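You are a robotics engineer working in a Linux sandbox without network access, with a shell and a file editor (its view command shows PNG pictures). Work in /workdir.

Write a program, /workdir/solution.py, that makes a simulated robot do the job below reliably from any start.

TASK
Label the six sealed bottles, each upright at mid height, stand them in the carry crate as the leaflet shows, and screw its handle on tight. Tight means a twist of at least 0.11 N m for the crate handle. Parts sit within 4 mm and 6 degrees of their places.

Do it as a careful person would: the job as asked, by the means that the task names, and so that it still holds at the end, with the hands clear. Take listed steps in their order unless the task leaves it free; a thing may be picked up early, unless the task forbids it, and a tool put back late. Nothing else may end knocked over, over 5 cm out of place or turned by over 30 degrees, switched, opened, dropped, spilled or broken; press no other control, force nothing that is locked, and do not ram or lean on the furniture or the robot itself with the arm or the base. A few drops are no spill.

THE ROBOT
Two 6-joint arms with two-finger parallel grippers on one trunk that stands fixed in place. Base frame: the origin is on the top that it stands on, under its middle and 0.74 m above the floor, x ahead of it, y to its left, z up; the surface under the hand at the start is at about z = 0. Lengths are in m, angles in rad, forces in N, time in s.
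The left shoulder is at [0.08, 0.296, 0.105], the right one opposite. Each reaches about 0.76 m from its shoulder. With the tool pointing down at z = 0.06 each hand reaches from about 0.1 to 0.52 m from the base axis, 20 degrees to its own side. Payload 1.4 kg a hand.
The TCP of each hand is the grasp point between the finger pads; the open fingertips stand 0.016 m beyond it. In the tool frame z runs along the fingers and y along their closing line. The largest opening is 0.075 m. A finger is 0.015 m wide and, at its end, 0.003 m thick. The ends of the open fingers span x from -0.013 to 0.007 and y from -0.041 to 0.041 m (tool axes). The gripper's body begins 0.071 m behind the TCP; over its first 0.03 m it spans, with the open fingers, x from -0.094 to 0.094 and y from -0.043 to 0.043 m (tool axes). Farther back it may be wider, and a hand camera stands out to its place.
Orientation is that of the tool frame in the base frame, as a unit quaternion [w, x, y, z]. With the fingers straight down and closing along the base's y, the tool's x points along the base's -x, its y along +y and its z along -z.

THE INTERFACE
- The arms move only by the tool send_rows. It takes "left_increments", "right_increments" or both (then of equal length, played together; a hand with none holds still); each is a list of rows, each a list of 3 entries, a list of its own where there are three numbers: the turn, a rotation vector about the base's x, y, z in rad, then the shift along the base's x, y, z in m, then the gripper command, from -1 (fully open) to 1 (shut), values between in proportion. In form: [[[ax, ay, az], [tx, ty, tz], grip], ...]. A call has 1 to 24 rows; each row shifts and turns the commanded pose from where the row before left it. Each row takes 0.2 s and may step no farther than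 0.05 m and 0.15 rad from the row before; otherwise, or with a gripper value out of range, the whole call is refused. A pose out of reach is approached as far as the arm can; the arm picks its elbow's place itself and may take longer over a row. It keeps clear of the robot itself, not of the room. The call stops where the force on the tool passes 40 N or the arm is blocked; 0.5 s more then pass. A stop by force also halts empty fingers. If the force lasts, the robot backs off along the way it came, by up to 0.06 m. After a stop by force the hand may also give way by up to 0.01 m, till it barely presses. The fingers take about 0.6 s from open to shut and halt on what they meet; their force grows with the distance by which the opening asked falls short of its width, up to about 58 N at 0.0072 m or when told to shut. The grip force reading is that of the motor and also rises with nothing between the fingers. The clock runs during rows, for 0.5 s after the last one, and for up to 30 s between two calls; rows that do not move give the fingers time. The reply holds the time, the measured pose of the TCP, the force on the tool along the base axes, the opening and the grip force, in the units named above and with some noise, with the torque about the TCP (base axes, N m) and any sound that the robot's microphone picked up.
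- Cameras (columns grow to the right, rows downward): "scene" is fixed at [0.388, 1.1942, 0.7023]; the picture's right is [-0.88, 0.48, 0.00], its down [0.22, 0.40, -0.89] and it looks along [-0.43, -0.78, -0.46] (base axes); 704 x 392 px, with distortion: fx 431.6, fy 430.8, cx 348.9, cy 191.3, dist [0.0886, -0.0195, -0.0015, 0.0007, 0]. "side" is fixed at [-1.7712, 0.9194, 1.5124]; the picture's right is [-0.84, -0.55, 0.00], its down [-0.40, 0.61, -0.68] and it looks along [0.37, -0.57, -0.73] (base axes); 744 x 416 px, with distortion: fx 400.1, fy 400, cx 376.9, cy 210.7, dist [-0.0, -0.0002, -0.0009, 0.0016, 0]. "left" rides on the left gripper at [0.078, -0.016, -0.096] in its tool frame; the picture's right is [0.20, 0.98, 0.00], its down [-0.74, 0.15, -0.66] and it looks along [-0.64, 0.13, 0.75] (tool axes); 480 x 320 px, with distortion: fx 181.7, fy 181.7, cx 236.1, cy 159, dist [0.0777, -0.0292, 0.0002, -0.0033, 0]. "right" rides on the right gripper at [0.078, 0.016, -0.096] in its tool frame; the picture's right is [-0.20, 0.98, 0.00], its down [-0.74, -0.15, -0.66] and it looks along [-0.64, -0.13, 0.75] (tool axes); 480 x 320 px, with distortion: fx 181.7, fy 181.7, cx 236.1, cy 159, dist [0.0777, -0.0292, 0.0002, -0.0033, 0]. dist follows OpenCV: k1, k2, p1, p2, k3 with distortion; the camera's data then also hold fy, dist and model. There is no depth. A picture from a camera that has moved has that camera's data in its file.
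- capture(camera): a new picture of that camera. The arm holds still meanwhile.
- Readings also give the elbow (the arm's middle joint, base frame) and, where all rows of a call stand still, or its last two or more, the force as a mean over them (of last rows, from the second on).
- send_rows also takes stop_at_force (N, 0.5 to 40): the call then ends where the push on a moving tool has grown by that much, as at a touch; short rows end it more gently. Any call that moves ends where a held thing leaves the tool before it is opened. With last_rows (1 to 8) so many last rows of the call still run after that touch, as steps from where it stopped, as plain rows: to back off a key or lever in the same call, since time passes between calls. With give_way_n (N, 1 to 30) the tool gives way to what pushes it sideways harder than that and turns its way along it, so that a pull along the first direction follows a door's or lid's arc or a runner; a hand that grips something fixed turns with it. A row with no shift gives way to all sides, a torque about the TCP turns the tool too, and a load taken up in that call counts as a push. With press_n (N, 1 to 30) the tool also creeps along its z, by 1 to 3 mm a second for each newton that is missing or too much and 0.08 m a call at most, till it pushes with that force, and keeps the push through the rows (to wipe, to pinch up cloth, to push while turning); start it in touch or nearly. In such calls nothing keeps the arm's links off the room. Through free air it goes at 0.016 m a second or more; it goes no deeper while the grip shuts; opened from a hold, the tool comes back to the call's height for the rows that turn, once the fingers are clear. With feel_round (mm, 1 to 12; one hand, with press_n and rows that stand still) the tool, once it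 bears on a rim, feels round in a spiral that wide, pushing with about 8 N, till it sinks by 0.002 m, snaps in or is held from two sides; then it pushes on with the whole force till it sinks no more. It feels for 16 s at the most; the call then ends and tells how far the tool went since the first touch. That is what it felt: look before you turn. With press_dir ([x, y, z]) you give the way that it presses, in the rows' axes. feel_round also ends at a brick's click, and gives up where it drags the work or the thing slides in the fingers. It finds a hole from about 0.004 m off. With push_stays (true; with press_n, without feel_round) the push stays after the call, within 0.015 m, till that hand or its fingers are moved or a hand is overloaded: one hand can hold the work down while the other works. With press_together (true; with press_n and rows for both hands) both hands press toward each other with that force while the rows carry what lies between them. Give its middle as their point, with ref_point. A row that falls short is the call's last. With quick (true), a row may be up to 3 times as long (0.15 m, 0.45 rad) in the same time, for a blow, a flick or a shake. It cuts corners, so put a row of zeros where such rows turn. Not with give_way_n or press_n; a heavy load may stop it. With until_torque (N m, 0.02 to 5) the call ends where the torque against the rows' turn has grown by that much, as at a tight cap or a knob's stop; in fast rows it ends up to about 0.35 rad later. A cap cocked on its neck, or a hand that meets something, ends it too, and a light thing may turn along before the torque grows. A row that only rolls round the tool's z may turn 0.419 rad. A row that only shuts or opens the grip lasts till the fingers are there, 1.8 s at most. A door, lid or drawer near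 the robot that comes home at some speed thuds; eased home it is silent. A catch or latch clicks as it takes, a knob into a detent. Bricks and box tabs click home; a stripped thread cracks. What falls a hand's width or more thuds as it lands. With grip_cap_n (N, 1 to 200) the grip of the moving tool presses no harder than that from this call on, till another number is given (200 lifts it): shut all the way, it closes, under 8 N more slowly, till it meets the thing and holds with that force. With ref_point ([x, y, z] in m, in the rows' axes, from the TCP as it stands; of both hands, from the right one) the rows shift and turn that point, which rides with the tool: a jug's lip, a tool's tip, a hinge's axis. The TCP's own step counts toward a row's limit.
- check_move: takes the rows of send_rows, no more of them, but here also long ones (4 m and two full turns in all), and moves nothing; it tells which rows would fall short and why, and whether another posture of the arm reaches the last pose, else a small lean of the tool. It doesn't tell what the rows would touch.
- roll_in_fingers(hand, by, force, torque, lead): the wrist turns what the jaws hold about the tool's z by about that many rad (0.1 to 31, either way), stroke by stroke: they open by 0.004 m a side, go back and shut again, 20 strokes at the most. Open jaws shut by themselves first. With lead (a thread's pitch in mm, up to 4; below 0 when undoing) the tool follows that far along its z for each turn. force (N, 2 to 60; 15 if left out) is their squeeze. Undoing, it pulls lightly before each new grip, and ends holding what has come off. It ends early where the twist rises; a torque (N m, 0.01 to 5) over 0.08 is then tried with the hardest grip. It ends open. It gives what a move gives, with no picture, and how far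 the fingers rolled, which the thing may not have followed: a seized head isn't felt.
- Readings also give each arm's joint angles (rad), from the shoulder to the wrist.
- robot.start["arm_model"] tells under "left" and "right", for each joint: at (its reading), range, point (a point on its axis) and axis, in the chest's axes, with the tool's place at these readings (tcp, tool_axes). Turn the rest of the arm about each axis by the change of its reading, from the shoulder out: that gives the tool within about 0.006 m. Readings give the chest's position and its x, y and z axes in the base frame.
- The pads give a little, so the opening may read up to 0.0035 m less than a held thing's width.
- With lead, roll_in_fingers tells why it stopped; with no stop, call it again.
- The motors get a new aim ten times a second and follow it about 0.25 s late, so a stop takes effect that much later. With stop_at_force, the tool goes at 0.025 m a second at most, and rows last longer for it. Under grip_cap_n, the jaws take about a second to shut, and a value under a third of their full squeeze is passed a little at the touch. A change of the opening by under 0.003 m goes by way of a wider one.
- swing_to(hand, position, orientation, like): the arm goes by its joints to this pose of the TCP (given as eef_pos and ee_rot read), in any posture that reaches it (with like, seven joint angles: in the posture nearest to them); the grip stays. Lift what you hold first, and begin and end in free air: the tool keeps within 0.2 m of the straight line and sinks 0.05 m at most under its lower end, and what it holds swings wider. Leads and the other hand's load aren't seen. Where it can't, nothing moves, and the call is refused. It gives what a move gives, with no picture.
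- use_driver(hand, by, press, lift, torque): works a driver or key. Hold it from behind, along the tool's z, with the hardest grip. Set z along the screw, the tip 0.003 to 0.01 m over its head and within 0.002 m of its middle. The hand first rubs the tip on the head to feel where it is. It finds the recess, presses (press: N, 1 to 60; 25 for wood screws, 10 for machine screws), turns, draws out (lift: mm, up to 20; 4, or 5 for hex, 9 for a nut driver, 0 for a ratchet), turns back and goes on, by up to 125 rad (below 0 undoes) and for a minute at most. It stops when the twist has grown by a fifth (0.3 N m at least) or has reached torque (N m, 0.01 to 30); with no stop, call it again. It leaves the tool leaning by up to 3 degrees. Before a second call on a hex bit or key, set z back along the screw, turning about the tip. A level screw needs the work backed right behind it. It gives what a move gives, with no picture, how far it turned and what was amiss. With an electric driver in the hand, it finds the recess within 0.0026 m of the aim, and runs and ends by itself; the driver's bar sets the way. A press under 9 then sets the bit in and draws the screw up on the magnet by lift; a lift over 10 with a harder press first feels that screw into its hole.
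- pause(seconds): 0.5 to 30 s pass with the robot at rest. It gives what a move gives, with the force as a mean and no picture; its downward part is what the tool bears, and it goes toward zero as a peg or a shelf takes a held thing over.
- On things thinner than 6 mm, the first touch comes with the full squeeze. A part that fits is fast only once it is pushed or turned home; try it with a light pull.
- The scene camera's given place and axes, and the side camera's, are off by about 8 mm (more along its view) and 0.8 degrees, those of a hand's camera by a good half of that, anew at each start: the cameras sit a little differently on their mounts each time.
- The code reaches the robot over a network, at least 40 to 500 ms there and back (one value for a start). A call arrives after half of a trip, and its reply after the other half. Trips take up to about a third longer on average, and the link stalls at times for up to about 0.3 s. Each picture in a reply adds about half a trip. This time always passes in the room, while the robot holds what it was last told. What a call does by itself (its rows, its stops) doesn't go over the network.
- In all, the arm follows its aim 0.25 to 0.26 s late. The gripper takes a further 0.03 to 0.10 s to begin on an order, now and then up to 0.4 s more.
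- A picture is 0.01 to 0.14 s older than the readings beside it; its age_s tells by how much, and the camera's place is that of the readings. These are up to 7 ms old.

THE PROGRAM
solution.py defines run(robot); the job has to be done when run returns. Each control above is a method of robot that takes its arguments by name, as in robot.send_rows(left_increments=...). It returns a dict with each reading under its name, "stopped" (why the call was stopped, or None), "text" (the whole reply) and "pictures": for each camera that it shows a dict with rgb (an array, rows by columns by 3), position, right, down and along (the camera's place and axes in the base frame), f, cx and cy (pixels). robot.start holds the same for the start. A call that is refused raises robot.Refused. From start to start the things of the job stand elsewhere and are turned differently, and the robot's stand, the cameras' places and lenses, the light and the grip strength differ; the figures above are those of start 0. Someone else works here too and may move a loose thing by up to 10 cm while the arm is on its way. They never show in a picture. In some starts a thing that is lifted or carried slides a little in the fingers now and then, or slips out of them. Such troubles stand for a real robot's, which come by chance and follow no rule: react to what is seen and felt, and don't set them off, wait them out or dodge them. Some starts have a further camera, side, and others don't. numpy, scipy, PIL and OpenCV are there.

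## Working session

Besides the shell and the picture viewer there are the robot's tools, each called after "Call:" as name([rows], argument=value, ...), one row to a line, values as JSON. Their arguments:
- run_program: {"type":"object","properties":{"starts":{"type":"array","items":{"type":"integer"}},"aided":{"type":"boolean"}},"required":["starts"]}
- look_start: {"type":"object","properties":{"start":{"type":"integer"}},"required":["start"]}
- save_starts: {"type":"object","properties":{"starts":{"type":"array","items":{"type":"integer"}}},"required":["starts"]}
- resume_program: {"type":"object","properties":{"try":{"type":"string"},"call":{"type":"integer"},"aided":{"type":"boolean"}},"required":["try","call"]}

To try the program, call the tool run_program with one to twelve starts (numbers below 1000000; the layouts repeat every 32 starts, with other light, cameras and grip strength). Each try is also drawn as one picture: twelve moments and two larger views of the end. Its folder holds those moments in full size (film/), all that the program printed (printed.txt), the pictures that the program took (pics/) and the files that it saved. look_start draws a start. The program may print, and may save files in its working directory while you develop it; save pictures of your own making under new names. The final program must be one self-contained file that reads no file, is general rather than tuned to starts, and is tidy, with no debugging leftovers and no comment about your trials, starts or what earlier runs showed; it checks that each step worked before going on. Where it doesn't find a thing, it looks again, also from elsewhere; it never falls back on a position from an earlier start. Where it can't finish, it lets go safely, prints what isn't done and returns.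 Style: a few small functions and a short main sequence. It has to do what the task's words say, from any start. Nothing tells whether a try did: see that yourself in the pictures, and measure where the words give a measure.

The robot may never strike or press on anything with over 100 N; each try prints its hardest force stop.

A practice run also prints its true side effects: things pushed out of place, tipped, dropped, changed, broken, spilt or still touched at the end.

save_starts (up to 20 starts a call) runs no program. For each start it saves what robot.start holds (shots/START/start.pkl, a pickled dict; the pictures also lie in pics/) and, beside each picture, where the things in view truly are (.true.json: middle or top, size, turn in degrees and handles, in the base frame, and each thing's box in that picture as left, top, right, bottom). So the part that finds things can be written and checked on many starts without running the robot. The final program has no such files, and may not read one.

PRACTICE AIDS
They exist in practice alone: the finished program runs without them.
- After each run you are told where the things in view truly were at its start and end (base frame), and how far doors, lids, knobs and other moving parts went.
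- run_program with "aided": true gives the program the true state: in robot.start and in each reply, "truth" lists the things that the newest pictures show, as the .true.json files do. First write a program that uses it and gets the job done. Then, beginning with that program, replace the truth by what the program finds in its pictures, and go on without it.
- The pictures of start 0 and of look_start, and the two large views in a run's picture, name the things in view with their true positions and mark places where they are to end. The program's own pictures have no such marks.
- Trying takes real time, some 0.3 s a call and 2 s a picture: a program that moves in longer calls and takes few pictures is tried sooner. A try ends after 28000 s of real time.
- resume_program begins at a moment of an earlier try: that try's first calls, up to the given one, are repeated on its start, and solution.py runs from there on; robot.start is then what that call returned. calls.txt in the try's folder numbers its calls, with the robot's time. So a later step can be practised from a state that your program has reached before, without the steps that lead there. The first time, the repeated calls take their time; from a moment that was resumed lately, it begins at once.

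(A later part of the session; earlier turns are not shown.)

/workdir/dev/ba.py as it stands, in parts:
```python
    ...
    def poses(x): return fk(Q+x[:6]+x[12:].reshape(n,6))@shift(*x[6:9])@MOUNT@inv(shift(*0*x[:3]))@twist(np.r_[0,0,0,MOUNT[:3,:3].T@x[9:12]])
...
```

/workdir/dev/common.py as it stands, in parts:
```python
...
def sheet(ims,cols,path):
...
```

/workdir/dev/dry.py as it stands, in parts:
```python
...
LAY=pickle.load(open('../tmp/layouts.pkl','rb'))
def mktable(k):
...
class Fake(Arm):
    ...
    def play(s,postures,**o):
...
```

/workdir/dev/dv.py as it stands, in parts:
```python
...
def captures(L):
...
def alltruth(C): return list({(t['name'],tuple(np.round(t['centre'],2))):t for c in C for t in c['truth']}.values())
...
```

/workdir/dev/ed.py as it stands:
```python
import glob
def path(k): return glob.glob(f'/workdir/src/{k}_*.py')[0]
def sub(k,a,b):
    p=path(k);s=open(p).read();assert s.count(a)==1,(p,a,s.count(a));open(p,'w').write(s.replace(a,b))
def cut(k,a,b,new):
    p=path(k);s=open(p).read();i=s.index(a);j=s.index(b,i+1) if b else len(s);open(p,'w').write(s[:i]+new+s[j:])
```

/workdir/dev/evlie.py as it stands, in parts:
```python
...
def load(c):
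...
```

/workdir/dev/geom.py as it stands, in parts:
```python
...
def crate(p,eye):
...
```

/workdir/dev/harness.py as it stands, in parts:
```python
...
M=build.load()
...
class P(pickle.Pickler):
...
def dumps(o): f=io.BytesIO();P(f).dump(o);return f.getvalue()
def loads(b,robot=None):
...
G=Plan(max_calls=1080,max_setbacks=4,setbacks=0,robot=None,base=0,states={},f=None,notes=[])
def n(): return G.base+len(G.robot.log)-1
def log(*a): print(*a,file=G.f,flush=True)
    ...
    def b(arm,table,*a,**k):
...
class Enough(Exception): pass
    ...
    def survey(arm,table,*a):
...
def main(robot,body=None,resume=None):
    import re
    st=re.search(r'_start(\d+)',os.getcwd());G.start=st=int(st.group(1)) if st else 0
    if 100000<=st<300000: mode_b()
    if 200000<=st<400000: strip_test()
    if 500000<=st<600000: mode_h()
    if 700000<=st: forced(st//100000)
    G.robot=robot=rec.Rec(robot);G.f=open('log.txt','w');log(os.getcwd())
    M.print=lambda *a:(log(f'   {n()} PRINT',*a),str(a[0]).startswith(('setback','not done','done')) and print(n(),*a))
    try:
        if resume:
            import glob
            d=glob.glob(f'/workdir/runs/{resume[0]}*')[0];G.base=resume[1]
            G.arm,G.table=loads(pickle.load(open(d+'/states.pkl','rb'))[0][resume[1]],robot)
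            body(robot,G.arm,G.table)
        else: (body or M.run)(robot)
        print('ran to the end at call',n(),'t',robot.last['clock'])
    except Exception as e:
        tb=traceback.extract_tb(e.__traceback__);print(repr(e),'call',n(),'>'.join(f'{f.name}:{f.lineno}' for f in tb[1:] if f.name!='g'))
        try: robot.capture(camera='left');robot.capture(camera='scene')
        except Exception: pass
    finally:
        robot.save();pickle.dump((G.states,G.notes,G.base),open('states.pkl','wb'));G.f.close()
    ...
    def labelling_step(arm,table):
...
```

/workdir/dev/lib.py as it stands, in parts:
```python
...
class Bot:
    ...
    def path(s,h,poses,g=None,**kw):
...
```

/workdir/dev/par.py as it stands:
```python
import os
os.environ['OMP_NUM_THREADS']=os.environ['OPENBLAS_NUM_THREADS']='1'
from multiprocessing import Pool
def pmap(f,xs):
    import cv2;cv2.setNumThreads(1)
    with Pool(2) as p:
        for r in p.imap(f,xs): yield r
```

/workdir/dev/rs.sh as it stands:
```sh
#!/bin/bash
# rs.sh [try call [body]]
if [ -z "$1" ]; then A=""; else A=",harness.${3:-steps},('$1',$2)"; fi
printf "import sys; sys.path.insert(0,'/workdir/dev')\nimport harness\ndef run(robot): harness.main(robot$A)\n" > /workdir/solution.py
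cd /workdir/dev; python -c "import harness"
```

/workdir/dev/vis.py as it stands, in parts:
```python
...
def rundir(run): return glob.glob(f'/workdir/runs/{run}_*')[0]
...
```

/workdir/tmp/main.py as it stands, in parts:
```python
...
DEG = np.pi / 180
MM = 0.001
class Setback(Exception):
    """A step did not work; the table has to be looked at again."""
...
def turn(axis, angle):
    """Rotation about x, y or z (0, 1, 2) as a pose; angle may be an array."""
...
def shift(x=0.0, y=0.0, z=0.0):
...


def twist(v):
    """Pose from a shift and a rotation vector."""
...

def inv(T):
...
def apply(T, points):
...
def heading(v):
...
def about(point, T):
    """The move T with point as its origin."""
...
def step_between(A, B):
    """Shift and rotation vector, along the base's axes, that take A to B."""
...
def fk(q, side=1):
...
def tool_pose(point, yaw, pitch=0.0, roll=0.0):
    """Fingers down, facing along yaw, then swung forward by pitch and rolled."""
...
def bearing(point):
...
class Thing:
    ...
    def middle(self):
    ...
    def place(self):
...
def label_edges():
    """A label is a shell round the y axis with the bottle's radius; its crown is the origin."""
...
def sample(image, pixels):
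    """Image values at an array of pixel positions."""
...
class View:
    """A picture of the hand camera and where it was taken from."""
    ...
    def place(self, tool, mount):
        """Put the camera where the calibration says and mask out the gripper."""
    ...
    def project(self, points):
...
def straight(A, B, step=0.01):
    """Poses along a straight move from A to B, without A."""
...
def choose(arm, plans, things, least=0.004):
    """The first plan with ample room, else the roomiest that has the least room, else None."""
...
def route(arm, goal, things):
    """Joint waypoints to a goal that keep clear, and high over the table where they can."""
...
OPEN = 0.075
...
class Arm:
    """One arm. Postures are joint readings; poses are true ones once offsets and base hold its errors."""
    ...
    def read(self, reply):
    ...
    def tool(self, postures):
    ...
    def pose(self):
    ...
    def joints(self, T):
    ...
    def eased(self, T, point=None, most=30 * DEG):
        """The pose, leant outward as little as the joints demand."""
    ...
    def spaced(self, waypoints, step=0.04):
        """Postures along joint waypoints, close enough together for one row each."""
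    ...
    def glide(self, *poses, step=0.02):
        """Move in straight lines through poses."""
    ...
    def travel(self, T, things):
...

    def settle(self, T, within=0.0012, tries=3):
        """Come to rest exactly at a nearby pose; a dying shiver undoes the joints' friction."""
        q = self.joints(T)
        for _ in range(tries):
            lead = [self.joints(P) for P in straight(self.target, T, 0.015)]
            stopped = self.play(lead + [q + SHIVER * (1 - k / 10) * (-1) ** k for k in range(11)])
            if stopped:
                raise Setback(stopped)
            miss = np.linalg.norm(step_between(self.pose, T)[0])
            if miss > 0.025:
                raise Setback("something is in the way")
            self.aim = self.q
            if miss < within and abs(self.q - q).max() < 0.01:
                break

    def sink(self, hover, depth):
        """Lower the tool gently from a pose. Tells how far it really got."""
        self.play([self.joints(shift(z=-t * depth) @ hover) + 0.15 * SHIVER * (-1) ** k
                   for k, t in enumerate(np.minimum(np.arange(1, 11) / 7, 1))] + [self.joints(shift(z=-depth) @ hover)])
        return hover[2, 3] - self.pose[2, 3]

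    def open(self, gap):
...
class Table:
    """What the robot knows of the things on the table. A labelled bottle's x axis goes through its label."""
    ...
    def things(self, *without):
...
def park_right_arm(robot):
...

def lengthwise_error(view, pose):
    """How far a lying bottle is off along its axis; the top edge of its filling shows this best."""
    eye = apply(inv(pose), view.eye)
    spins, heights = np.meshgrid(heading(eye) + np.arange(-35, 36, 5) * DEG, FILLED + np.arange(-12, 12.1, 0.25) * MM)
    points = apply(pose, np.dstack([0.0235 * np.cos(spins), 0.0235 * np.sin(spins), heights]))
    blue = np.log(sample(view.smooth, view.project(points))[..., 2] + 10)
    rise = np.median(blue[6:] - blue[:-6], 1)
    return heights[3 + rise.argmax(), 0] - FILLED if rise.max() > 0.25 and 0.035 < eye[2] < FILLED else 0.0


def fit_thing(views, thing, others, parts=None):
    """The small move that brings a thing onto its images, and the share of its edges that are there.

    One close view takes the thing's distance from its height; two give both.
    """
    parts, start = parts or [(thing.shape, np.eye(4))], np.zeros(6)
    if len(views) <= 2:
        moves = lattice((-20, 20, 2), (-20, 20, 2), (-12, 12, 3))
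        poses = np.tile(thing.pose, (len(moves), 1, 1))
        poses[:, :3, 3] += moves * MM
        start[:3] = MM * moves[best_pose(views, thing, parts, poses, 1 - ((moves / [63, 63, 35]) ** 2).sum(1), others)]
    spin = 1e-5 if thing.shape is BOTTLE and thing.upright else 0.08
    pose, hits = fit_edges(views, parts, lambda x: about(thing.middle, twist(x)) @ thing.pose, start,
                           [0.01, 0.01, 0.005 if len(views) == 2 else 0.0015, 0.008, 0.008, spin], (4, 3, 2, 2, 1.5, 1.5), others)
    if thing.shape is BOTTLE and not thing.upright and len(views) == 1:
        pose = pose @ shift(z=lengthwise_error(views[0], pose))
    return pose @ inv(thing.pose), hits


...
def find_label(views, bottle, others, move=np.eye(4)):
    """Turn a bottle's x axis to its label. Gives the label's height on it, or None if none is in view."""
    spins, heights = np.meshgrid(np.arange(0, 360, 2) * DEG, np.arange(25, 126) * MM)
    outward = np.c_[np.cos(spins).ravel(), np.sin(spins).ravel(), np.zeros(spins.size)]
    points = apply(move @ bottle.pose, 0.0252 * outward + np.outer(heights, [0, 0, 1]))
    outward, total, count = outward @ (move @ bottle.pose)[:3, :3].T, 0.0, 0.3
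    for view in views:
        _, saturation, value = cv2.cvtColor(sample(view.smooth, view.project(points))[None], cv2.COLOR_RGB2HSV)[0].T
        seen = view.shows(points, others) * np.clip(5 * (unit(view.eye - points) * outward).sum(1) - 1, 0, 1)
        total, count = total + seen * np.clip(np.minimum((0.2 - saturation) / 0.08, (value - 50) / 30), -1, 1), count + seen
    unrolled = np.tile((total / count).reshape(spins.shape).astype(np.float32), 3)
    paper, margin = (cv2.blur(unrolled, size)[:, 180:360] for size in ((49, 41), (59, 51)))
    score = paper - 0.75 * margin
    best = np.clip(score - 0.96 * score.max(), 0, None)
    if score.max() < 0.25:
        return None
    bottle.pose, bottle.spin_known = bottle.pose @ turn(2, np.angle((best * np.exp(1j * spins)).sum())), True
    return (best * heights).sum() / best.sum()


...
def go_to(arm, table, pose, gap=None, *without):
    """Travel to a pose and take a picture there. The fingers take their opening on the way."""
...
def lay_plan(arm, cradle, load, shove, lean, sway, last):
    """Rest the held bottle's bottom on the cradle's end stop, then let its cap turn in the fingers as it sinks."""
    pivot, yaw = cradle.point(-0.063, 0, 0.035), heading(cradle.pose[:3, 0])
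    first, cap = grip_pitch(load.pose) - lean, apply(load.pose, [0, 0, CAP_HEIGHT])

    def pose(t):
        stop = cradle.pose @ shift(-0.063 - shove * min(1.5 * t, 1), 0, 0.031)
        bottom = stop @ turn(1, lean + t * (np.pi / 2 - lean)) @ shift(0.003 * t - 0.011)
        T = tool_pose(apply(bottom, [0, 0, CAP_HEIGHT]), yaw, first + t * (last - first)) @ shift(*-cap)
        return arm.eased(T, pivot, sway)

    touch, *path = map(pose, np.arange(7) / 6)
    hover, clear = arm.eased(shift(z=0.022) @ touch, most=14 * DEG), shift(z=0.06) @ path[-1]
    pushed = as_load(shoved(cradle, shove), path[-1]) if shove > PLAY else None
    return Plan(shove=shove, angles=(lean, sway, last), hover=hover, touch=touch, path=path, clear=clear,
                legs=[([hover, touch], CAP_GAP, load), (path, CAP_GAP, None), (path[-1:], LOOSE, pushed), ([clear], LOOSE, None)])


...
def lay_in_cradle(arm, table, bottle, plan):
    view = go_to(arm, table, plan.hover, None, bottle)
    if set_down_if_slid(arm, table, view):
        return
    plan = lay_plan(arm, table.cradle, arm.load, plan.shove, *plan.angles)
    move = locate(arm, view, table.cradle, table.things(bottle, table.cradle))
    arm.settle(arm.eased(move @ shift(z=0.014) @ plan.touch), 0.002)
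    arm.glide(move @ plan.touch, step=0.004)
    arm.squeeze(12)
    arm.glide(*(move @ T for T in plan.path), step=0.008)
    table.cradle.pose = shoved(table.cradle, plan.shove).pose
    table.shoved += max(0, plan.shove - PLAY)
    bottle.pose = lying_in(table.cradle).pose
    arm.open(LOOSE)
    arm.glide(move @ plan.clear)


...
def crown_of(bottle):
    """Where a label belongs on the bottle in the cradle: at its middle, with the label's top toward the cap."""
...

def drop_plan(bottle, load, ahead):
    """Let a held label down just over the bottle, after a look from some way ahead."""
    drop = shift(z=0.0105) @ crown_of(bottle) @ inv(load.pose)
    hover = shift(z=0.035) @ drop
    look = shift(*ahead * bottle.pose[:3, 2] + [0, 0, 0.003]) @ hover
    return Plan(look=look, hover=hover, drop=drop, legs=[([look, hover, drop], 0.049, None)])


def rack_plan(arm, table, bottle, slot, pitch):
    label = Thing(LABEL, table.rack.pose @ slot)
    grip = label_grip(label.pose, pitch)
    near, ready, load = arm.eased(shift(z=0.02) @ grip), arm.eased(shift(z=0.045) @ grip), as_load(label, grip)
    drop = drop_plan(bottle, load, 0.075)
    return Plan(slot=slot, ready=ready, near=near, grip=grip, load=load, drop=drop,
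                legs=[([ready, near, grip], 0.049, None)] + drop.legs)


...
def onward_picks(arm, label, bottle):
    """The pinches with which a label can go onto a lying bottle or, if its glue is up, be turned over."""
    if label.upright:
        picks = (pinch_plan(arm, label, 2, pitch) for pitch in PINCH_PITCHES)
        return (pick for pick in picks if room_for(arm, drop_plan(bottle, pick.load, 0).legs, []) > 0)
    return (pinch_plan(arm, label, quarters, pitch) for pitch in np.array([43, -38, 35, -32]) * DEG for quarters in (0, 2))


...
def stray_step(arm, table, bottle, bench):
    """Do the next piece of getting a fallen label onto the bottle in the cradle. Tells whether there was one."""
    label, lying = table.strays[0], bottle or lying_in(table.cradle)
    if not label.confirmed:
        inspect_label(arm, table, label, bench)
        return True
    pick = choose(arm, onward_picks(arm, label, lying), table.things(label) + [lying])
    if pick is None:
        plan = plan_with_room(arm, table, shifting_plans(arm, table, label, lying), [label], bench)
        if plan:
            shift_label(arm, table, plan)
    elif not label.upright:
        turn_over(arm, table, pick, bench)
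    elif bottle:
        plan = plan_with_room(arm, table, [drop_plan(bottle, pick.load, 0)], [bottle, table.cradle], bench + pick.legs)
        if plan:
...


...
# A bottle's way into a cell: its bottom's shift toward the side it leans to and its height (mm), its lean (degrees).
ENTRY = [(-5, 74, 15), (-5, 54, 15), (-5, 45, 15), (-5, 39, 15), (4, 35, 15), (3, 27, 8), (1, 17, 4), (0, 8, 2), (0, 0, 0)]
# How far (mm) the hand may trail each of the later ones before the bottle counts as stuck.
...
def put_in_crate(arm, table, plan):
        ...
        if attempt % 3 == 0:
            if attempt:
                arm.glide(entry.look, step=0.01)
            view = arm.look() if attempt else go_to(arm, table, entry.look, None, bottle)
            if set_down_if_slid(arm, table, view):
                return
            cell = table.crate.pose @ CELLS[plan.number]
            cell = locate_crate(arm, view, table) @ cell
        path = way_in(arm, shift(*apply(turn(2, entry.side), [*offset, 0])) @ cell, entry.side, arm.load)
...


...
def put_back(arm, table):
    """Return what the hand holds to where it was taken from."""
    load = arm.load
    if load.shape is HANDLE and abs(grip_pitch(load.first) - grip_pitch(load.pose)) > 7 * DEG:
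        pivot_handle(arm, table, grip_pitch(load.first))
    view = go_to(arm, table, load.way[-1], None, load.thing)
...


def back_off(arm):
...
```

```bash
cd /workdir/dev; cat > /tmp/e1.py <<'EOF'
from ed import *
sub('h','''min(1.5 * t, 1), 0, 0.031)
        bottom = stop @ turn(1, lean + t * (np.pi / 2 - lean)) @ shift(0.003 * t - 0.011)''','''min(1.5 * t, 1), 0, 0.026 + 0.005 * min(2 * t, 1))
        bottom = stop @ turn(1, lean + t * (np.pi / 2 - lean)) @ shift(0.001 * t - 0.009)''')
sub('h','shift(z=0.022) @ touch','shift(z=0.027) @ touch')
sub('h','move @ shift(z=0.014) @ plan.touch','move @ shift(z=0.019) @ plan.touch')
cut('h','def drop_plan','def rack_plan(','''def drop_plan(bottle, load):
    """Let a held label down just over the bottle, after a look from over the bottle's middle."""
    drop = shift(z=0.0105) @ crown_of(bottle) @ inv(load.pose)
    hover = shift(z=0.035) @ drop
    ahead = 0.068 - (inv(bottle.pose) @ hover @ MOUNT)[2, 3]
    look = shift(*ahead * bottle.pose[:3, 2] + [0, 0, 0.003]) @ hover
    return Plan(look=look, hover=hover, drop=drop, legs=[([look, hover, drop], 0.049, None)])


''')
sub('h','drop_plan(bottle, load, 0.075)','drop_plan(bottle, load)')
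sub('i','drop_plan(bottle, pick.load, 0).legs','drop_plan(bottle, pick.load).legs')
sub('i','[drop_plan(bottle, pick.load, 0)]','[drop_plan(bottle, pick.load)]')
sub('f','''        pose = pose @ shift(z=lengthwise_error(views[0], pose))
''','''        pose = true_lie(views[0], pose)
''')
cut('f','def lengthwise_error','def fit_thing','''def true_lie(view, pose):
    """Correct a lying bottle's pose by the top edge of its filling.

    That edge shows the place along the axis best. In the cradle it lies well short if the bottom has sunk off its rest.
    """
    eye = apply(inv(pose), view.eye)
    spins, heights = np.meshgrid(heading(eye) + np.arange(-35, 36, 5) * DEG, FILLED + np.arange(-12, 12.1, 0.25) * MM)
    points = apply(pose, np.dstack([0.0235 * np.cos(spins), 0.0235 * np.sin(spins), heights]))
    blue = np.log(sample(view.smooth, view.project(points))[..., 2] + 10)
    rise = np.median(blue[6:] - blue[:-6], 1)
    error = heights[3 + rise.argmax(), 0] - FILLED if rise.max() > 0.25 and 0.035 < eye[2] < FILLED else 0.0
    slant = -error / MM * 1.2 * DEG * (error < -0.0025 and pose[2, 3] > 0.035)
    cap_up = twist(np.r_[0, 0, 0, slant * np.cross(pose[:3, 2], [0, 0, 1])])
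    return about(apply(pose, BOTTLE.middle), cap_up) @ pose @ shift(z=error)


''')
cut('e','    def settle','    def sink','''    def settle(self, T, within=0.0012, tries=3):
        """Come to rest exactly at a nearby pose; a dying shiver undoes the joints' friction.

        The lag that is left is taken up for the next try, unless that has not helped: then the hand rests on something.
        """
        q, missed, lag = self.joints(T), np.inf, 0
        for _ in range(tries):
            lead = [self.joints(P) for P in straight(self.target, T, 0.015)]
            stopped = self.play(lead + [q + SHIVER * (1 - k / 10) * (-1) ** k for k in range(11)])
            miss = np.linalg.norm(step_between(self.pose, T)[0])
            if stopped or miss > 0.025:
                raise Setback(stopped or "something is in the way")
            if miss > max(0.004, 0.7 * missed):
                self.aim = self.aim + lag
                return
            missed, lag, self.aim = miss, lag + self.aim - self.q, self.q
            if miss < within and abs(self.q - q).max() < 0.01:
                return

''')
sub('k','ENTRY = [(-5, 74, 15)','ENTRY = [(-5, 78, 15)')
sub('k','''            if attempt:
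                arm.glide(entry.look, step=0.01)
            view = arm.look() if attempt else go_to(arm, table, entry.look, None, bottle)
''','''            if attempt:
                arm.glide(entry.look, step=0.01)
            else:
                arm.travel(entry.look, table.things(bottle))
                arm.settle(entry.look, tries=1)
            view = arm.look()
''')
sub('m','''    load = arm.load
    if load is not None and abs''','''    load = arm.load
    arm.play([arm.aim] * 4)
    if load is not None and abs''')
sub('f','''    score = paper - 0.75 * margin
''','''    score = (paper - 0.75 * margin) * (abs(heights - LABEL_HEIGHT) < 0.02)
''')
EOF
PYTHONPATH=. python /tmp/e1.py; time python dry.py; grep -n "lengthwise" *.py | head
```

```text
 0 shoved 18 ******CCCCCCgHtttttttt ok 7s
 2 shoved 0 ******CCCCCCHtttttttt ok 7s
 3 shoved 0 *****pd*CCCCCCHtttttttt ok 7s
 4 shoved 0 ******CCCCCCHtttttttt ok 6s
 5 shoved 0 ******CCCCCCgHtttttttt ok 5s
 6 shoved 0 ******CCCCCCgHtttttttt ok 6s
 7 shoved 18 ******CCCCCCHtttttttt ok 6s
 8 shoved 0 KSrd*****CCCCCCHtttttttt ok 5s
 9 shoved 0 ******CCCCCCgHtttttttt ok 6s
10 shoved 0 ******CCCCCCHtttttttt ok 6s
11 shoved 0 ******CCCCCCHtttttttt ok 7s
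12 shoved 0 ******CCCCCCHtttttttt ok 6s
13 shoved 0 ******CCCCCCHtttttttt ok 6s
14 shoved 0 ******CCCCCCHtttttttt ok 6s
15 shoved 0 ******CCCCCCHtttttttt ok 7s
16 shoved 0 ******CCCCCCHtttttttt ok 6s
17 shoved 0 ******CCCCCCgHtttttttt ok 6s
18 shoved 8 ******CCCCCCHtttttttt ok 7s
19 shoved 0 pdpdKSrd*****CCCCCCHtttttttt ok 9s
20 shoved 0 ******CCCCCCHtttttttt ok 6s
21 shoved 0 ******CCCCCCHtttttttt ok 5s
22 shoved 0 ******CCCCCCHtttttttt ok 7s
23 shoved 0 ******CCCCCCgHtttttttt ok 7s
24 shoved 0 *****pd*CCCCCCHtttttttt ok 7s
25 shoved 0 ******CCCCCCHtttttttt ok 6s
26 shoved 0 ******CCCCCCHtttttttt ok 7s
27 shoved 0 ******CCCCCCHtttttttt ok 5s
28 shoved 0 ******CCCCCCHtttttttt ok 6s
29 shoved 28 ******CCCCCCHtttttttt ok 6s
30 shoved 0 rd******CCCCCCHtttttttt ok 8s
31 shoved 0 rdrd*****pd*CCCCCCHtttttttt ok 17s
real	1m50.371s
user	3m25.144s
sys	0m0.133s
```

```bash
cd /workdir/dev; cat >> harness.py <<'EOF'
def all_labels(): return [(np.round(1000*np.array(t['centre'])).astype(int).tolist(),t['tilt'],t['yaw']) for t in G.robot.truth or [] if t['name']=='sticky label' and (t['centre'][2]<.038 or t['centre'][2]>.047 or t['tilt']>8)]
def drop_on_way(arm,table,plan,frac):
    P=arm.spaced(route(arm,arm.joints(plan.look),table.things()))
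    k=int(frac*len(P));P=P[:k+3];poses=fk(np.vstack([arm.aim,P]))
    rows=[[w.tolist(),m.tolist(),1. if i<k else -.4] for i,(m,w) in enumerate(map(step_between,poses,poses[1:]))]
    for j in range(0,len(rows),24): r=arm.robot.send_rows(left_increments=rows[j:j+24])
    arm.read(r);arm.aim=arm.q if r['stopped'] else P[-1];log('   DROP at row',k,'of',len(P),1000*poses[k][:3,3],r['stopped'])
    arm.jaws=-.4;arm.gap=.0525
def drop_data(robot):
    M.park_right_arm(robot);arm,table=Arm(robot,'left'),Table();arm.rise(.24);M.survey(arm,table,0)
    rng=np.random.default_rng(G.start);count=[0];known=[]
    def set_label(arm,table,bottle,plan):
        drop_on_way(arm,table,plan,rng.uniform(.05,.95));arm.load=None;count[0]+=1
        M.back_off(arm);G.states[n()]=dumps((arm,table));M.survey(arm,table,(6,-6,3,-3,9,0)[count[0]-1]);log('   LABELS',all_labels())
        G.states[n()]=dumps((arm,table))
        for c,tilt,yaw in all_labels():
            if any(np.linalg.norm(np.subtract(c,o))<6 for o in known): continue
            known.append(c);c=np.array(c)*MM
            for side in (1,-1):
                P=(Plan(pose=T,legs=[([T],OPEN,None)]) for h in (.07,.09,.11) for a in (45,25,65,5) for T in [arm.eased(tool_pose([*c[:2],h],bearing(c)+side*a*DEG,10*DEG))])
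                p=choose(arm,P,table.things())
                if p: go_to(arm,table,p.pose,OPEN);log(f'   {n()} CLOSE',1000*c,all_labels())
        table.strays=[];table.unpressed=False
    M.set_label=set_label
    while count[0]<4 and n()<400: M.labelling_step(arm,table)
EOF
python - <<'EOF'
s=open('harness.py').read()
s=s.replace("    if 700000<=st: forced","    if 32000<=st<64000: body=drop_data\n    if 700000<=st: forced")
open('harness.py','w').write(s)
EOF
bash rs.sh; cat ../solution.py; python - <<'EOF'
import sys;sys.path.insert(0,'/workdir/dev')
import os;os.chdir('/workdir/dev')
from dry import *
for k in sorted(LAY):
    t=mktable(k);c=t.cradle;r=t.rack
    loc=(inv(c.pose)@r.pose)
    print(k,np.round(1000*c.place[:2]),'rack in cradle',np.round(1000*loc[:2,3]),round(heading(loc[:3,0])/DEG),'crate',np.round(1000*(inv(c.pose)@t.crate.pose)[:2,3]),end=' | ' if k%2==0 else '\n')
EOF
```

```text
import sys; sys.path.insert(0,'/workdir/dev')
import harness
def run(robot): harness.main(robot)
0 [203.  45.] rack in cradle [184.  16.] -83 crate [-13. 174.] | 2 [253. 395.] rack in cradle [248.  41.] -77 crate [-34. 171.] | 3 [253. 395.] rack in cradle [216. -14.] -72 crate [  6. 157.]
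4 [253. 395.] rack in cradle [260.  23.] -68 crate [  8. 145.] | 5 [253. 195.] rack in cradle [219.  14.] -95 crate [ 11. 139.]
6 [253. 195.] rack in cradle [260.  60.] -99 crate [ 40. 144.] | 7 [253. 295.] rack in cradle [196.  37.] -126 crate [-18. 169.]
8 [253. 245.] rack in cradle [262.  49.] -112 crate [ 30. 157.] | 9 [253. 195.] rack in cradle [228.  66.] -98 crate [ 24. 172.]
10 [253. 395.] rack in cradle [261.  43.] -100 crate [ 53. 164.] | 11 [203. 295.] rack in cradle [242.   1.] -84 crate [ 11. 158.]
12 [253. 195.] rack in cradle [201.  28.] -103 crate [ -8. 172.] | 13 [203. 145.] rack in cradle [220. -29.] -101 crate [ 48. 161.]
14 [253. 395.] rack in cradle [222.  -2.] -96 crate [ 39. 172.] | 15 [203. 245.] rack in cradle [192. -65.] -104 crate [ 39. 156.]
16 [253. 195.] rack in cradle [232.  -6.] -67 crate [ 11. 171.] | 17 [253. 195.] rack in cradle [266.  38.] -97 crate [ 12. 153.]
18 [253. 295.] rack in cradle [206. -31.] -114 crate [-24. 152.] | 19 [203. 145.] rack in cradle [217. -16.] -73 crate [ 18. 175.]
20 [253. 395.] rack in cradle [252.  75.] -91 crate [ 53. 164.] | 21 [253. 245.] rack in cradle [232.  11.] -90 crate [ 12. 152.]
22 [253. 395.] rack in cradle [237. -26.] -67 crate [ 39. 166.] | 23 [203.  45.] rack in cradle [236.  67.] -85 crate [ 63. 142.]
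24 [253. 395.] rack in cradle [260.  18.] -99 crate [ 16. 151.] | 25 [253. 395.] rack in cradle [266.  40.] -87 crate [ 34. 141.]
26 [253. 395.] rack in cradle [245.  43.] -76 crate [ 26. 135.] | 27 [253. 245.] rack in cradle [255.   6.] -100 crate [ 20. 178.]
28 [253. 245.] rack in cradle [252.  25.] -93 crate [ 23. 162.] | 29 [253. 195.] rack in cradle [177. -58.] -90 crate [-14. 143.]
30 [203. 245.] rack in cradle [252.  45.] -85 crate [-11. 120.] | 31 [153. 195.] rack in cradle [222.  26.] -63 crate [ 20. 159.]
```

Call:
run_program(starts=[32012,32018,32021,32003,32010,32011], aided=true)

```text
start 32012: the program ran to its end; ended at 482 s after 270 calls; force stops 0; side effects: none; picture: runs/046_start32012/film.png
truly, at the start (base frame, m): carry crate middle [0.425, 0.203, 0.031], turned -78.0 degrees; sealed bottle middle [0.158, 0.315, 0.079], turned 125.0 degrees; sticky label middle [0.261, 0.055, 0.042], turned 167.0 degrees; sealed bottle middle [0.402, 0.35, 0.079], turned -26.0 degrees; sticky label middle [0.248, 0.002, 0.042], turned 167.0 degrees; sealed bottle middle [0.491, 0.351, 0.079], turned 127.0 degrees; sticky label middle [0.236, -0.052, 0.042], turned 167.0 degrees; sealed bottle middle [0.249, 0.36, 0.079], turned -112.0 degrees; sticky label middle [0.325, 0.04, 0.042], turned 167.0 degrees; sealed bottle middle [0.304, 0.493, 0.079], turned 141.0 degrees; sticky label middle [0.313, -0.013, 0.042], turned 167.0 degrees; sealed bottle middle [0.408, 0.463, 0.079], turned -133.0 degrees; sticky label middle [0.3, -0.067, 0.042], turned 167.0 degrees; crate handle middle [0.443, 0.054, 0.088], turned -86.0 degrees; filling funnel middle [0.436, -0.303, 0.041], turned -90.0 degrees; filling funnel middle [0.348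, -0.303, 0.041], turned -90.0 degrees
truly, at the end (base frame, m): carry crate middle [0.425, 0.203, 0.031], turned -78.0 degrees; sealed bottle middle [0.253, 0.184, 0.043], turned 0.0 degrees; sticky label middle [0.262, 0.054, 0.042], turned 167.0 degrees; sealed bottle middle [0.402, 0.35, 0.079], turned -26.0 degrees; sticky label middle [0.277, -0.001, 0.016], turned -14.0 degrees; sealed bottle middle [0.491, 0.351, 0.079], turned 127.0 degrees; sticky label middle [0.21, 0.104, 0.005], turned -73.0 degrees; sealed bottle middle [0.249, 0.36, 0.079], turned -112.0 degrees; sticky label middle [0.313, 0.118, 0.004], turned 101.0 degrees; sealed bottle middle [0.304, 0.493, 0.079], turned 141.0 degrees; sticky label middle [0.313, -0.013, 0.042], turned 167.0 degrees; sealed bottle middle [0.408, 0.463, 0.079], turned -133.0 degrees; sticky label middle [0.3, -0.067, 0.042], turned 167.0 degrees; crate handle middle [0.443, 0.054, 0.088], turned -86.0 degrees; bottle cradle middle [0.253, 0.196, 0.018], turned -90.0 degrees; label rack middle [0.28, -0.006, 0.023], turned -103.0 degrees
ran to the end at call 270 t 481.0

start 32018: the program ran to its end; ended at 483 s after 277 calls; force stops 0; side effects: none; picture: runs/046_start32018/film.png
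truly, at the start (base frame, m): carry crate middle [0.405, 0.319, 0.031], turned -177.0 degrees; sealed bottle middle [0.247, 0.473, 0.079], turned -112.0 degrees; sticky label middle [0.214, 0.153, 0.042], turned 156.0 degrees; sealed bottle middle [0.347, 0.465, 0.079], turned 53.0 degrees; sticky label middle [0.191, 0.102, 0.042], turned 156.0 degrees; sealed bottle middle [0.45, 0.497, 0.079], turned 21.0 degrees; sticky label middle [0.169, 0.052, 0.042], turned 156.0 degrees; sealed bottle middle [0.212, 0.561, 0.079], turned -118.0 degrees; sticky label middle [0.274, 0.126, 0.042], turned 156.0 degrees; sealed bottle middle [0.312, 0.602, 0.079], turned 98.0 degrees; sticky label middle [0.252, 0.076, 0.042], turned 156.0 degrees; sealed bottle middle [0.529, 0.549, 0.079], turned -85.0 degrees; sticky label middle [0.23, 0.025, 0.042], turned 156.0 degrees; crate handle middle [0.4, 0.133, 0.088], turned -76.0 degrees; filling funnel middle [0.436, -0.203, 0.041], turned -90.0 degrees; filling funnel middle [0.348, -0.203, 0.041], turned -90.0 degrees
truly, at the end (base frame, m): carry crate middle [0.405, 0.319, 0.031], turned -177.0 degrees; sealed bottle middle [0.253, 0.284, 0.043], turned 180.0 degrees; sticky label middle [0.255, 0.196, 0.004], turned 78.0 degrees; sealed bottle middle [0.347, 0.465, 0.079], turned 53.0 degrees; sticky label middle [0.302, 0.191, 0.004], turned -45.0 degrees; sealed bottle middle [0.45, 0.497, 0.079], turned 21.0 degrees; sticky label middle [0.363, 0.132, 0.009], turned -2.0 degrees; sealed bottle middle [0.212, 0.561, 0.079], turned -118.0 degrees; sticky label middle [0.262, 0.189, 0.012], turned 179.0 degrees; sealed bottle middle [0.312, 0.602, 0.079], turned 98.0 degrees; sticky label middle [0.252, 0.076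, 0.042], turned 156.0 degrees; sealed bottle middle [0.529, 0.549, 0.079], turned -85.0 degrees; sticky label middle [0.23, 0.025, 0.042], turned 156.0 degrees; crate handle middle [0.4, 0.133, 0.088], turned -76.0 degrees; label rack middle [0.222, 0.089, 0.023], turned -114.0 degrees; bottle cradle middle [0.253, 0.296, 0.018], turned -90.0 degrees
ran to the end at call 277 t 482.4

start 32021: the program ran to its end; ended at 463 s after 270 calls; force stops 0; side effects: none; picture: runs/046_start32021/film.png
truly, at the start (base frame, m): carry crate middle [0.405, 0.233, 0.031], turned -74.0 degrees; sealed bottle middle [0.196, 0.43, 0.079], turned 2.0 degrees; sticky label middle [0.232, 0.068, 0.042], turned 180.0 degrees; sealed bottle middle [0.305, 0.402, 0.079], turned -84.0 degrees; sticky label middle [0.231, 0.013, 0.042], turned 180.0 degrees; sealed bottle middle [0.424, 0.415, 0.079], turned 79.0 degrees; sticky label middle [0.231, -0.042, 0.042], turned 180.0 degrees; sealed bottle middle [0.208, 0.529, 0.079], turned 130.0 degrees; sticky label middle [0.298, 0.068, 0.042], turned 180.0 degrees; sealed bottle middle [0.341, 0.52, 0.079], turned -98.0 degrees; sticky label middle [0.297, 0.013, 0.042], turned 180.0 degrees; sealed bottle middle [0.514, 0.536, 0.079], turned 118.0 degrees; sticky label middle [0.297, -0.042, 0.042], turned 180.0 degrees; crate handle middle [0.429, 0.016, 0.088], turned -71.0 degrees; filling funnel middle [0.436, -0.253, 0.041], turned -90.0 degrees; filling funnel middle [0.348, -0.253, 0.041], turned -90.0 degrees
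truly, at the end (base frame, m): carry crate middle [0.405, 0.233, 0.031], turned -74.0 degrees; sealed bottle middle [0.253, 0.234, 0.043], turned 180.0 degrees; sticky label middle [0.233, 0.066, 0.042], turned 180.0 degrees; sealed bottle middle [0.305, 0.402, 0.079], turned -84.0 degrees; sticky label middle [0.265, 0.13, 0.004], turned -153.0 degrees; sealed bottle middle [0.424, 0.415, 0.079], turned 79.0 degrees; sticky label middle [0.231, -0.042, 0.042], turned 180.0 degrees; sealed bottle middle [0.208, 0.529, 0.079], turned 130.0 degrees; sticky label middle [0.27, 0.078, 0.016], turned -1.0 degrees; sealed bottle middle [0.341, 0.52, 0.079], turned -98.0 degrees; sticky label middle [0.253, 0.132, 0.007], turned -133.0 degrees; sealed bottle middle [0.514, 0.536, 0.079], turned 118.0 degrees; sticky label middle [0.297, -0.042, 0.042], turned 180.0 degrees; crate handle middle [0.429, 0.016, 0.088], turned -71.0 degrees; bottle cradle middle [0.253, 0.246, 0.018], turned -90.0 degrees; label rack middle [0.264, 0.013, 0.023], turned -90.0 degrees
ran to the end at call 270 t 462.5

start 32003: the program ran to its end; ended at 555 s after 274 calls; force stops 0; side effects: none; picture: runs/046_start32003/film.png
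truly, at the start (base frame, m): carry crate middle [0.41, 0.389, 0.031], turned -153.0 degrees; sealed bottle middle [0.141, 0.457, 0.079], turned 127.0 degrees; sticky label middle [0.191, 0.222, 0.042], turned -162.0 degrees; sealed bottle middle [0.337, 0.554, 0.079], turned -148.0 degrees; sticky label middle [0.207, 0.169, 0.042], turned -162.0 degrees; sealed bottle middle [0.482, 0.573, 0.079], turned -148.0 degrees; sticky label middle [0.224, 0.117, 0.042], turned -162.0 degrees; sealed bottle middle [0.249, 0.634, 0.079], turned -115.0 degrees; sticky label middle [0.254, 0.242, 0.042], turned -162.0 degrees; sealed bottle middle [0.371, 0.675, 0.079], turned 117.0 degrees; sticky label middle [0.27, 0.189, 0.042], turned -162.0 degrees; sealed bottle middle [0.545, 0.675, 0.079], turned -14.0 degrees; sticky label middle [0.287, 0.137, 0.042], turned -162.0 degrees; crate handle middle [0.453, 0.175, 0.088], turned -115.0 degrees; drip tray middle [0.428, -0.315, 0.011], turned -90.0 degrees; stand base middle [0.318, -0.315, 0.111], turned -90.0 degrees
truly, at the end (base frame, m): carry crate middle [0.41, 0.389, 0.031], turned -153.0 degrees; sealed bottle middle [0.253, 0.384, 0.043], turned 0.0 degrees; sticky label middle [0.23, 0.294, 0.004], turned -131.0 degrees; sealed bottle middle [0.337, 0.554, 0.079], turned -148.0 degrees; sticky label middle [0.297, 0.294, 0.004], turned -106.0 degrees; sealed bottle middle [0.482, 0.573, 0.079], turned -148.0 degrees; sticky label middle [0.224, 0.117, 0.042], turned -162.0 degrees; sealed bottle middle [0.249, 0.634, 0.079], turned -115.0 degrees; sticky label middle [0.253, 0.241, 0.042], turned -162.0 degrees; sealed bottle middle [0.371, 0.675, 0.079], turned 117.0 degrees; sticky label middle [0.306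, 0.251, 0.004], turned -84.0 degrees; sealed bottle middle [0.545, 0.675, 0.079], turned -14.0 degrees; sticky label middle [0.287, 0.137, 0.042], turned -162.0 degrees; crate handle middle [0.453, 0.175, 0.088], turned -115.0 degrees; label rack middle [0.239, 0.179, 0.023], turned -72.0 degrees; handle stand middle [0.453, 0.175, 0.02], turned -115.0 degrees
ran to the end at call 274 t 554.6

start 32010: the program ran to its end; ended at 430 s after 269 calls; force stops 0; side effects: none; picture: runs/046_start32010/film.png
truly, at the start (base frame, m): carry crate middle [0.417, 0.342, 0.031], turned -18.0 degrees; sealed bottle middle [0.256, 0.543, 0.079], turned -91.0 degrees; sticky label middle [0.273, 0.194, 0.042], turned 170.0 degrees; sealed bottle middle [0.334, 0.525, 0.079], turned -37.0 degrees; sticky label middle [0.263, 0.14, 0.042], turned 170.0 degrees; sealed bottle middle [0.465, 0.535, 0.079], turned -110.0 degrees; sealed bottle middle [0.105, 0.516, 0.079], turned 25.0 degrees; sticky label middle [0.338, 0.182, 0.042], turned 170.0 degrees; sealed bottle middle [0.277, 0.651, 0.079], turned -79.0 degrees; sticky label middle [0.328, 0.128, 0.042], turned 170.0 degrees; sealed bottle middle [0.491, 0.704, 0.079], turned 77.0 degrees; sticky label middle [0.318, 0.074, 0.042], turned 170.0 degrees; crate handle middle [0.471, 0.167, 0.088], turned -106.0 degrees; drip tray middle [0.428, -0.315, 0.011], turned -90.0 degrees; stand base middle [0.318, -0.315, 0.111], turned -90.0 degrees; funnel rail middle [0.509, -0.315, 0.018], turned -90.0 degrees
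truly, at the end (base frame, m): carry crate middle [0.417, 0.342, 0.031], turned -18.0 degrees; sealed bottle middle [0.256, 0.543, 0.079], turned -91.0 degrees; sticky label middle [0.27, 0.254, 0.004], turned 175.0 degrees; sealed bottle middle [0.334, 0.525, 0.079], turned -37.0 degrees; sticky label middle [0.287, 0.101, 0.016], turned -1.0 degrees; sealed bottle middle [0.465, 0.535, 0.079], turned -110.0 degrees; sticky label middle [0.302, 0.29, 0.004], turned 51.0 degrees; sealed bottle middle [0.253, 0.385, 0.043], turned -180.0 degrees; sticky label middle [0.38, 0.17, 0.005], turned -8.0 degrees; sealed bottle middle [0.277, 0.651, 0.079], turned -79.0 degrees; sticky label middle [0.328, 0.128, 0.042], turned 170.0 degrees; sealed bottle middle [0.491, 0.704, 0.079], turned 77.0 degrees; sticky label middle [0.318, 0.074, 0.042], turned 170.0 degrees; crate handle middle [0.471, 0.167, 0.088], turned -106.0 degrees; handle stand middle [0.471, 0.167, 0.02], turned -106.0 degrees; label rack middle [0.295, 0.134, 0.023], turned -100.0 degrees
ran to the end at call 269 t 430.0

start 32011: the program ran to its end; ended at 415 s after 267 calls; force stops 0; side effects: none; picture: runs/046_start32011/film.png
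truly, at the start (base frame, m): carry crate middle [0.361, 0.284, 0.031], turned -70.0 degrees; sealed bottle middle [0.136, 0.438, 0.079], turned 14.0 degrees; sealed bottle middle [0.278, 0.452, 0.079], turned -78.0 degrees; sealed bottle middle [0.389, 0.529, 0.079], turned 68.0 degrees; sticky label middle [0.176, -0.005, 0.042], turned -174.0 degrees; sealed bottle middle [0.149, 0.58, 0.079], turned 74.0 degrees; sealed bottle middle [0.302, 0.572, 0.079], turned 109.0 degrees; sealed bottle middle [0.441, 0.62, 0.079], turned -11.0 degrees; crate handle middle [0.345, 0.058, 0.088], turned -82.0 degrees; filling funnel middle [0.386, -0.203, 0.041], turned -90.0 degrees; filling funnel middle [0.298, -0.203, 0.041], turned -90.0 degrees; drip tray middle [0.378, -0.415, 0.011], turned -90.0 degrees; funnel rail middle [0.459, -0.415, 0.018], turned -90.0 degrees; funnel rack middle [0.298, -0.203, 0.017], turned 0.0 degrees; leaflet middle [0.582, 0.293, 0.133], turned -90.0 degrees; rail rest middle [0.459, -0.415, 0.007], turned -90.0 degrees
truly, at the end (base frame, m): carry crate middle [0.361, 0.284, 0.031], turned -70.0 degrees; sealed bottle middle [0.201, 0.285, 0.043], turned 179.0 degrees; sticky label middle [0.196, 0.149, 0.012], turned 169.0 degrees; sealed bottle middle [0.278, 0.452, 0.079], turned -78.0 degrees; sticky label middle [0.249, 0.167, 0.01], turned -151.0 degrees; sealed bottle middle [0.389, 0.529, 0.079], turned 68.0 degrees; sticky label middle [0.176, -0.005, 0.042], turned -174.0 degrees; sealed bottle middle [0.149, 0.58, 0.079], turned 74.0 degrees; sticky label middle [0.231, 0.111, 0.042], turned -174.0 degrees; sealed bottle middle [0.302, 0.572, 0.079], turned 109.0 degrees; sticky label middle [0.257, 0.171, 0.011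], turned -172.0 degrees; sealed bottle middle [0.441, 0.62, 0.079], turned -11.0 degrees; sticky label middle [0.242, 0.002, 0.042], turned -174.0 degrees; crate handle middle [0.345, 0.058, 0.088], turned -82.0 degrees; label rack middle [0.204, 0.053, 0.023], turned -84.0 degrees; handle stand middle [0.345, 0.058, 0.02], turned -82.0 degrees
ran to the end at call 267 t 414.3
```

```bash
cd /workdir; for s in 32012 32018 32021 32003 32010 32011; do echo == $s; grep "DROP\|LABELS\|slots\|fit bottle views 1" runs/046_start$s/log.txt | cut -c1-190 | grep -v "fit bottle views 19" | awk '/fit bottle/{c++; if(c!=2) next} {print}'; done
```

```text
== 32012
   slots 6 strays [] False
   DROP at row 0 of 2 [254.3  56.3  89.2] None
   slots 5 strays [] False
   LABELS []
   DROP at row 0 of 3 [242.7   3.8  89.6] None
   slots 4 strays [] False
   LABELS [([277, -1, 16], 180, -14.0)]
   DROP at row 2 of 3 [272.6  87.  109.7] None
   slots 3 strays [array([316., 112.,   8.])] False
   LABELS [([277, -1, 16], 180, -14.0), ([313, 118, 4], 180, 101.0)]
   DROP at row 11 of 14 [239.7  83.3 344.8] None
   slots 2 strays [array([208.,  92.,   8.]), array([320., 112.,   8.])] False
   LABELS [([277, -1, 16], 180, -14.0), ([210, 104, 5], 161, -73.0), ([313, 118, 4], 180, 101.0)]
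== 32018
   slots 6 strays [] False
   DROP at row 2 of 4 [235.9 174.1 102.1] None
   slots 5 strays [] False
   LABELS [([257, 195, 4], 180, 83.0)]
   DROP at row 20 of 23 [283.9 186.4 180.1] None
   slots 4 strays [] False
   LABELS [([256, 195, 4], 180, 78.0), ([296, 187, 4], 180, -59.0)]
   DROP at row 17 of 20 [296.9 163.1 249.2] stopped in row 15 (left hand): the held thing left the tool; the commanded pose is now the measured one
   slots 3 strays [array([360., 136.,   8.])] False
   LABELS [([256, 195, 4], 180, 78.0), ([296, 187, 4], 180, -59.0), ([363, 132, 9], 16, -2.0)]
   DROP at row 2 of 3 [265.4 178.7 108. ] None
   slots 2 strays [array([360., 136.,   8.])] False
   LABELS [([255, 196, 4], 174, 78.0), ([302, 191, 4], 176, -45.0), ([363, 132, 9], 16, -2.0), ([262, 189, 12], 16, 179.0)]
== 32021
   slots 6 strays [] False
   DROP at row 0 of 3 [232.7  56.   92.1] None
   slots 5 strays [] False
   LABELS []
   DROP at row 1 of 3 [287.8  88.1 103.5] None
   slots 4 strays [] False
   LABELS [([270, 78, 16], 180, -1.0)]
   DROP at row 13 of 16 [281.8 107.  254. ] None
   slots 3 strays [] False
   LABELS [([265, 130, 4], 0, -153.0), ([270, 78, 16], 180, -1.0)]
   DROP at row 8 of 11 [255.   82.  340.7] None
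   slots 2 strays [] False
   LABELS [([265, 130, 4], 0, -153.0), ([270, 78, 16], 180, -1.0), ([253, 132, 7], 11, -133.0)]
== 32003
   slots 6 strays [] False
   DROP at row 2 of 3 [240.2 286.9 108.6] None
   slots 5 strays [array([220., 300.,   8.])] False
   LABELS [([230, 294, 4], 180, -131.0)]
   DROP at row 16 of 19 [329.4 291.6 303.2] None
   slots 4 strays [array([224., 304.,   8.])] False
   LABELS [([230, 294, 4], 180, -131.0), ([297, 291, 4], 0, -110.0)]
   DROP at row 0 of 3 [256.2 244.8  91.2] None
   slots 3 strays [array([300., 292.,   8.]), array([220., 300.,   8.])] False
   LABELS [([230, 294, 4], 180, -131.0), ([297, 291, 4], 0, -110.0)]
   DROP at row 10 of 13 [323.7 215.7 338.7] None
   slots 2 strays [array([220., 300.,   8.])] False
   LABELS [([230, 294, 4], 180, -131.0), ([297, 294, 4], 0, -106.0), ([306, 251, 4], 0, -84.0)]
== 32010
   slots 6 strays [] False
   DROP at row 2 of 4 [271.7 251.4 104.8] None
   slots 5 strays [array([268., 264.,   8.])] False
   LABELS [([273, 257, 4], 0, 176.0)]
   DROP at row 5 of 8 [284.  100.2 231. ] None
   slots 4 strays [array([272., 264.,   8.])] False
   LABELS [([273, 257, 4], 0, 176.0), ([287, 101, 16], 180, -1.0)]
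   DROP at row 20 of 23 [324.3 291.4 255.3] None
   slots 3 strays [array([264., 248.,   8.])] False
   LABELS [([270, 254, 4], 0, 175.0), ([287, 101, 16], 180, -1.0)]
   DROP at row 7 of 10 [341.6 163.5 254.9] None
   slots 2 strays [array([264., 248.,   8.])] False
   LABELS [([270, 254, 4], 0, 175.0), ([287, 101, 16], 180, -1.0), ([380, 170, 5], 164, -8.0)]
== 32011
   slots 6 strays [] False
   DROP at row 2 of 4 [188.5 156.7 104.8] None
   slots 5 strays [array([192., 152.,   8.])] False
   LABELS [([196, 149, 12], 20, 169.0)]
   DROP at row 0 of 3 [227.4 112.3  91.9] None
   slots 4 strays [array([192., 152.,   8.])] False
   LABELS [([196, 149, 12], 20, 169.0)]
   DROP at row 14 of 17 [265.6 150.4 262.7] None
   slots 3 strays [array([252., 164.,   8.])] False
   LABELS [([196, 149, 12], 20, 169.0), ([249, 167, 10], 19, -151.0)]
   DROP at row 12 of 15 [271.8 140.2 289.4] None
   slots 2 strays [array([252., 168.,   8.])] False
   LABELS [([196, 149, 12], 20, 169.0), ([249, 167, 10], 18, -151.0), ([257, 171, 11], 23, -172.0)]
```

```bash
cd /workdir/dev; cat > drops.py <<'EOF'
"""run 046: surveys after forced drops and close views"""
from show import *
import re
M=harness.M
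def labels_of(T): return [t for t in T if t['name']=='sticky label']
def cases(run=46,starts=(32012,32018,32021,32003,32010,32011)):
    for s in starts:
        d=rundir(run,s);L=pickle.load(open(d+'/rec.pkl','rb'));st,notes,base=pickle.load(open(d+'/states.pkl','rb'));C=captures(L);log=open(d+'/log.txt').read()
        sv=[int(x) for x in re.findall(r'\[(\d+) t\d+\] survey',log)][1:]+[9999]
        closes=[(int(a),np.array([float(x) for x in b.split()])*MM) for a,b in re.findall(r'(\d+) CLOSE \[([^\]]*)\]',log)]
        for n,nx in zip(sv,sv[1:]):
            cs=[c for c in C if c['k']>n][:19];arm,table=harness.loads(st[min(k for k in st if k>=cs[-1]['k'])]);before=harness.loads(st[n])[1]
            def mk(c): v=View(c['pic'],c['gap'],arm.gain);v.place(arm.tool(v.q),arm.mount);return v
            byk={c['k']:c for c in C}
            yield s,n,arm,table,before,(lambda cs=cs,mk=mk:[mk(c) for c in cs]),labels_of(alltruth(cs)),[(k,p,mk(byk[k]),labels_of(L[k][2]['truth'])) for k,p in closes if n<k<nx]
def crop(v,p,poses=(),cols=((0,255,0),(255,0,255)),sc=2.5,h=120):
    im=cv2.resize(v.rgb,None,fx=sc,fy=sc,interpolation=cv2.INTER_CUBIC)
    for P,c in zip(poses,cols):
        for q in v.project(apply(P,label_edges()[:,:3])): cv2.circle(im,tuple(((q+.5)*sc).astype(int).tolist()),1,c,-1)
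    x,y=np.clip((v.project(np.array(p))*sc).astype(int),h,[int(480*sc)-h,int(320*sc)-h]);return im[y-h:y+h,x-h:x+h][::-1,::-1].copy()
if __name__=='__main__':
    ims=[]
    for s,n,arm,table,before,V,T,cl in cases():
        for k,p,v,t in cl: ims.append(txt(crop(v,p),f'{s-32000}:{k}'))
    sheet(ims,7,'/workdir/tmp/a.png')
EOF
python drops.py
```

```text
(no output)
```

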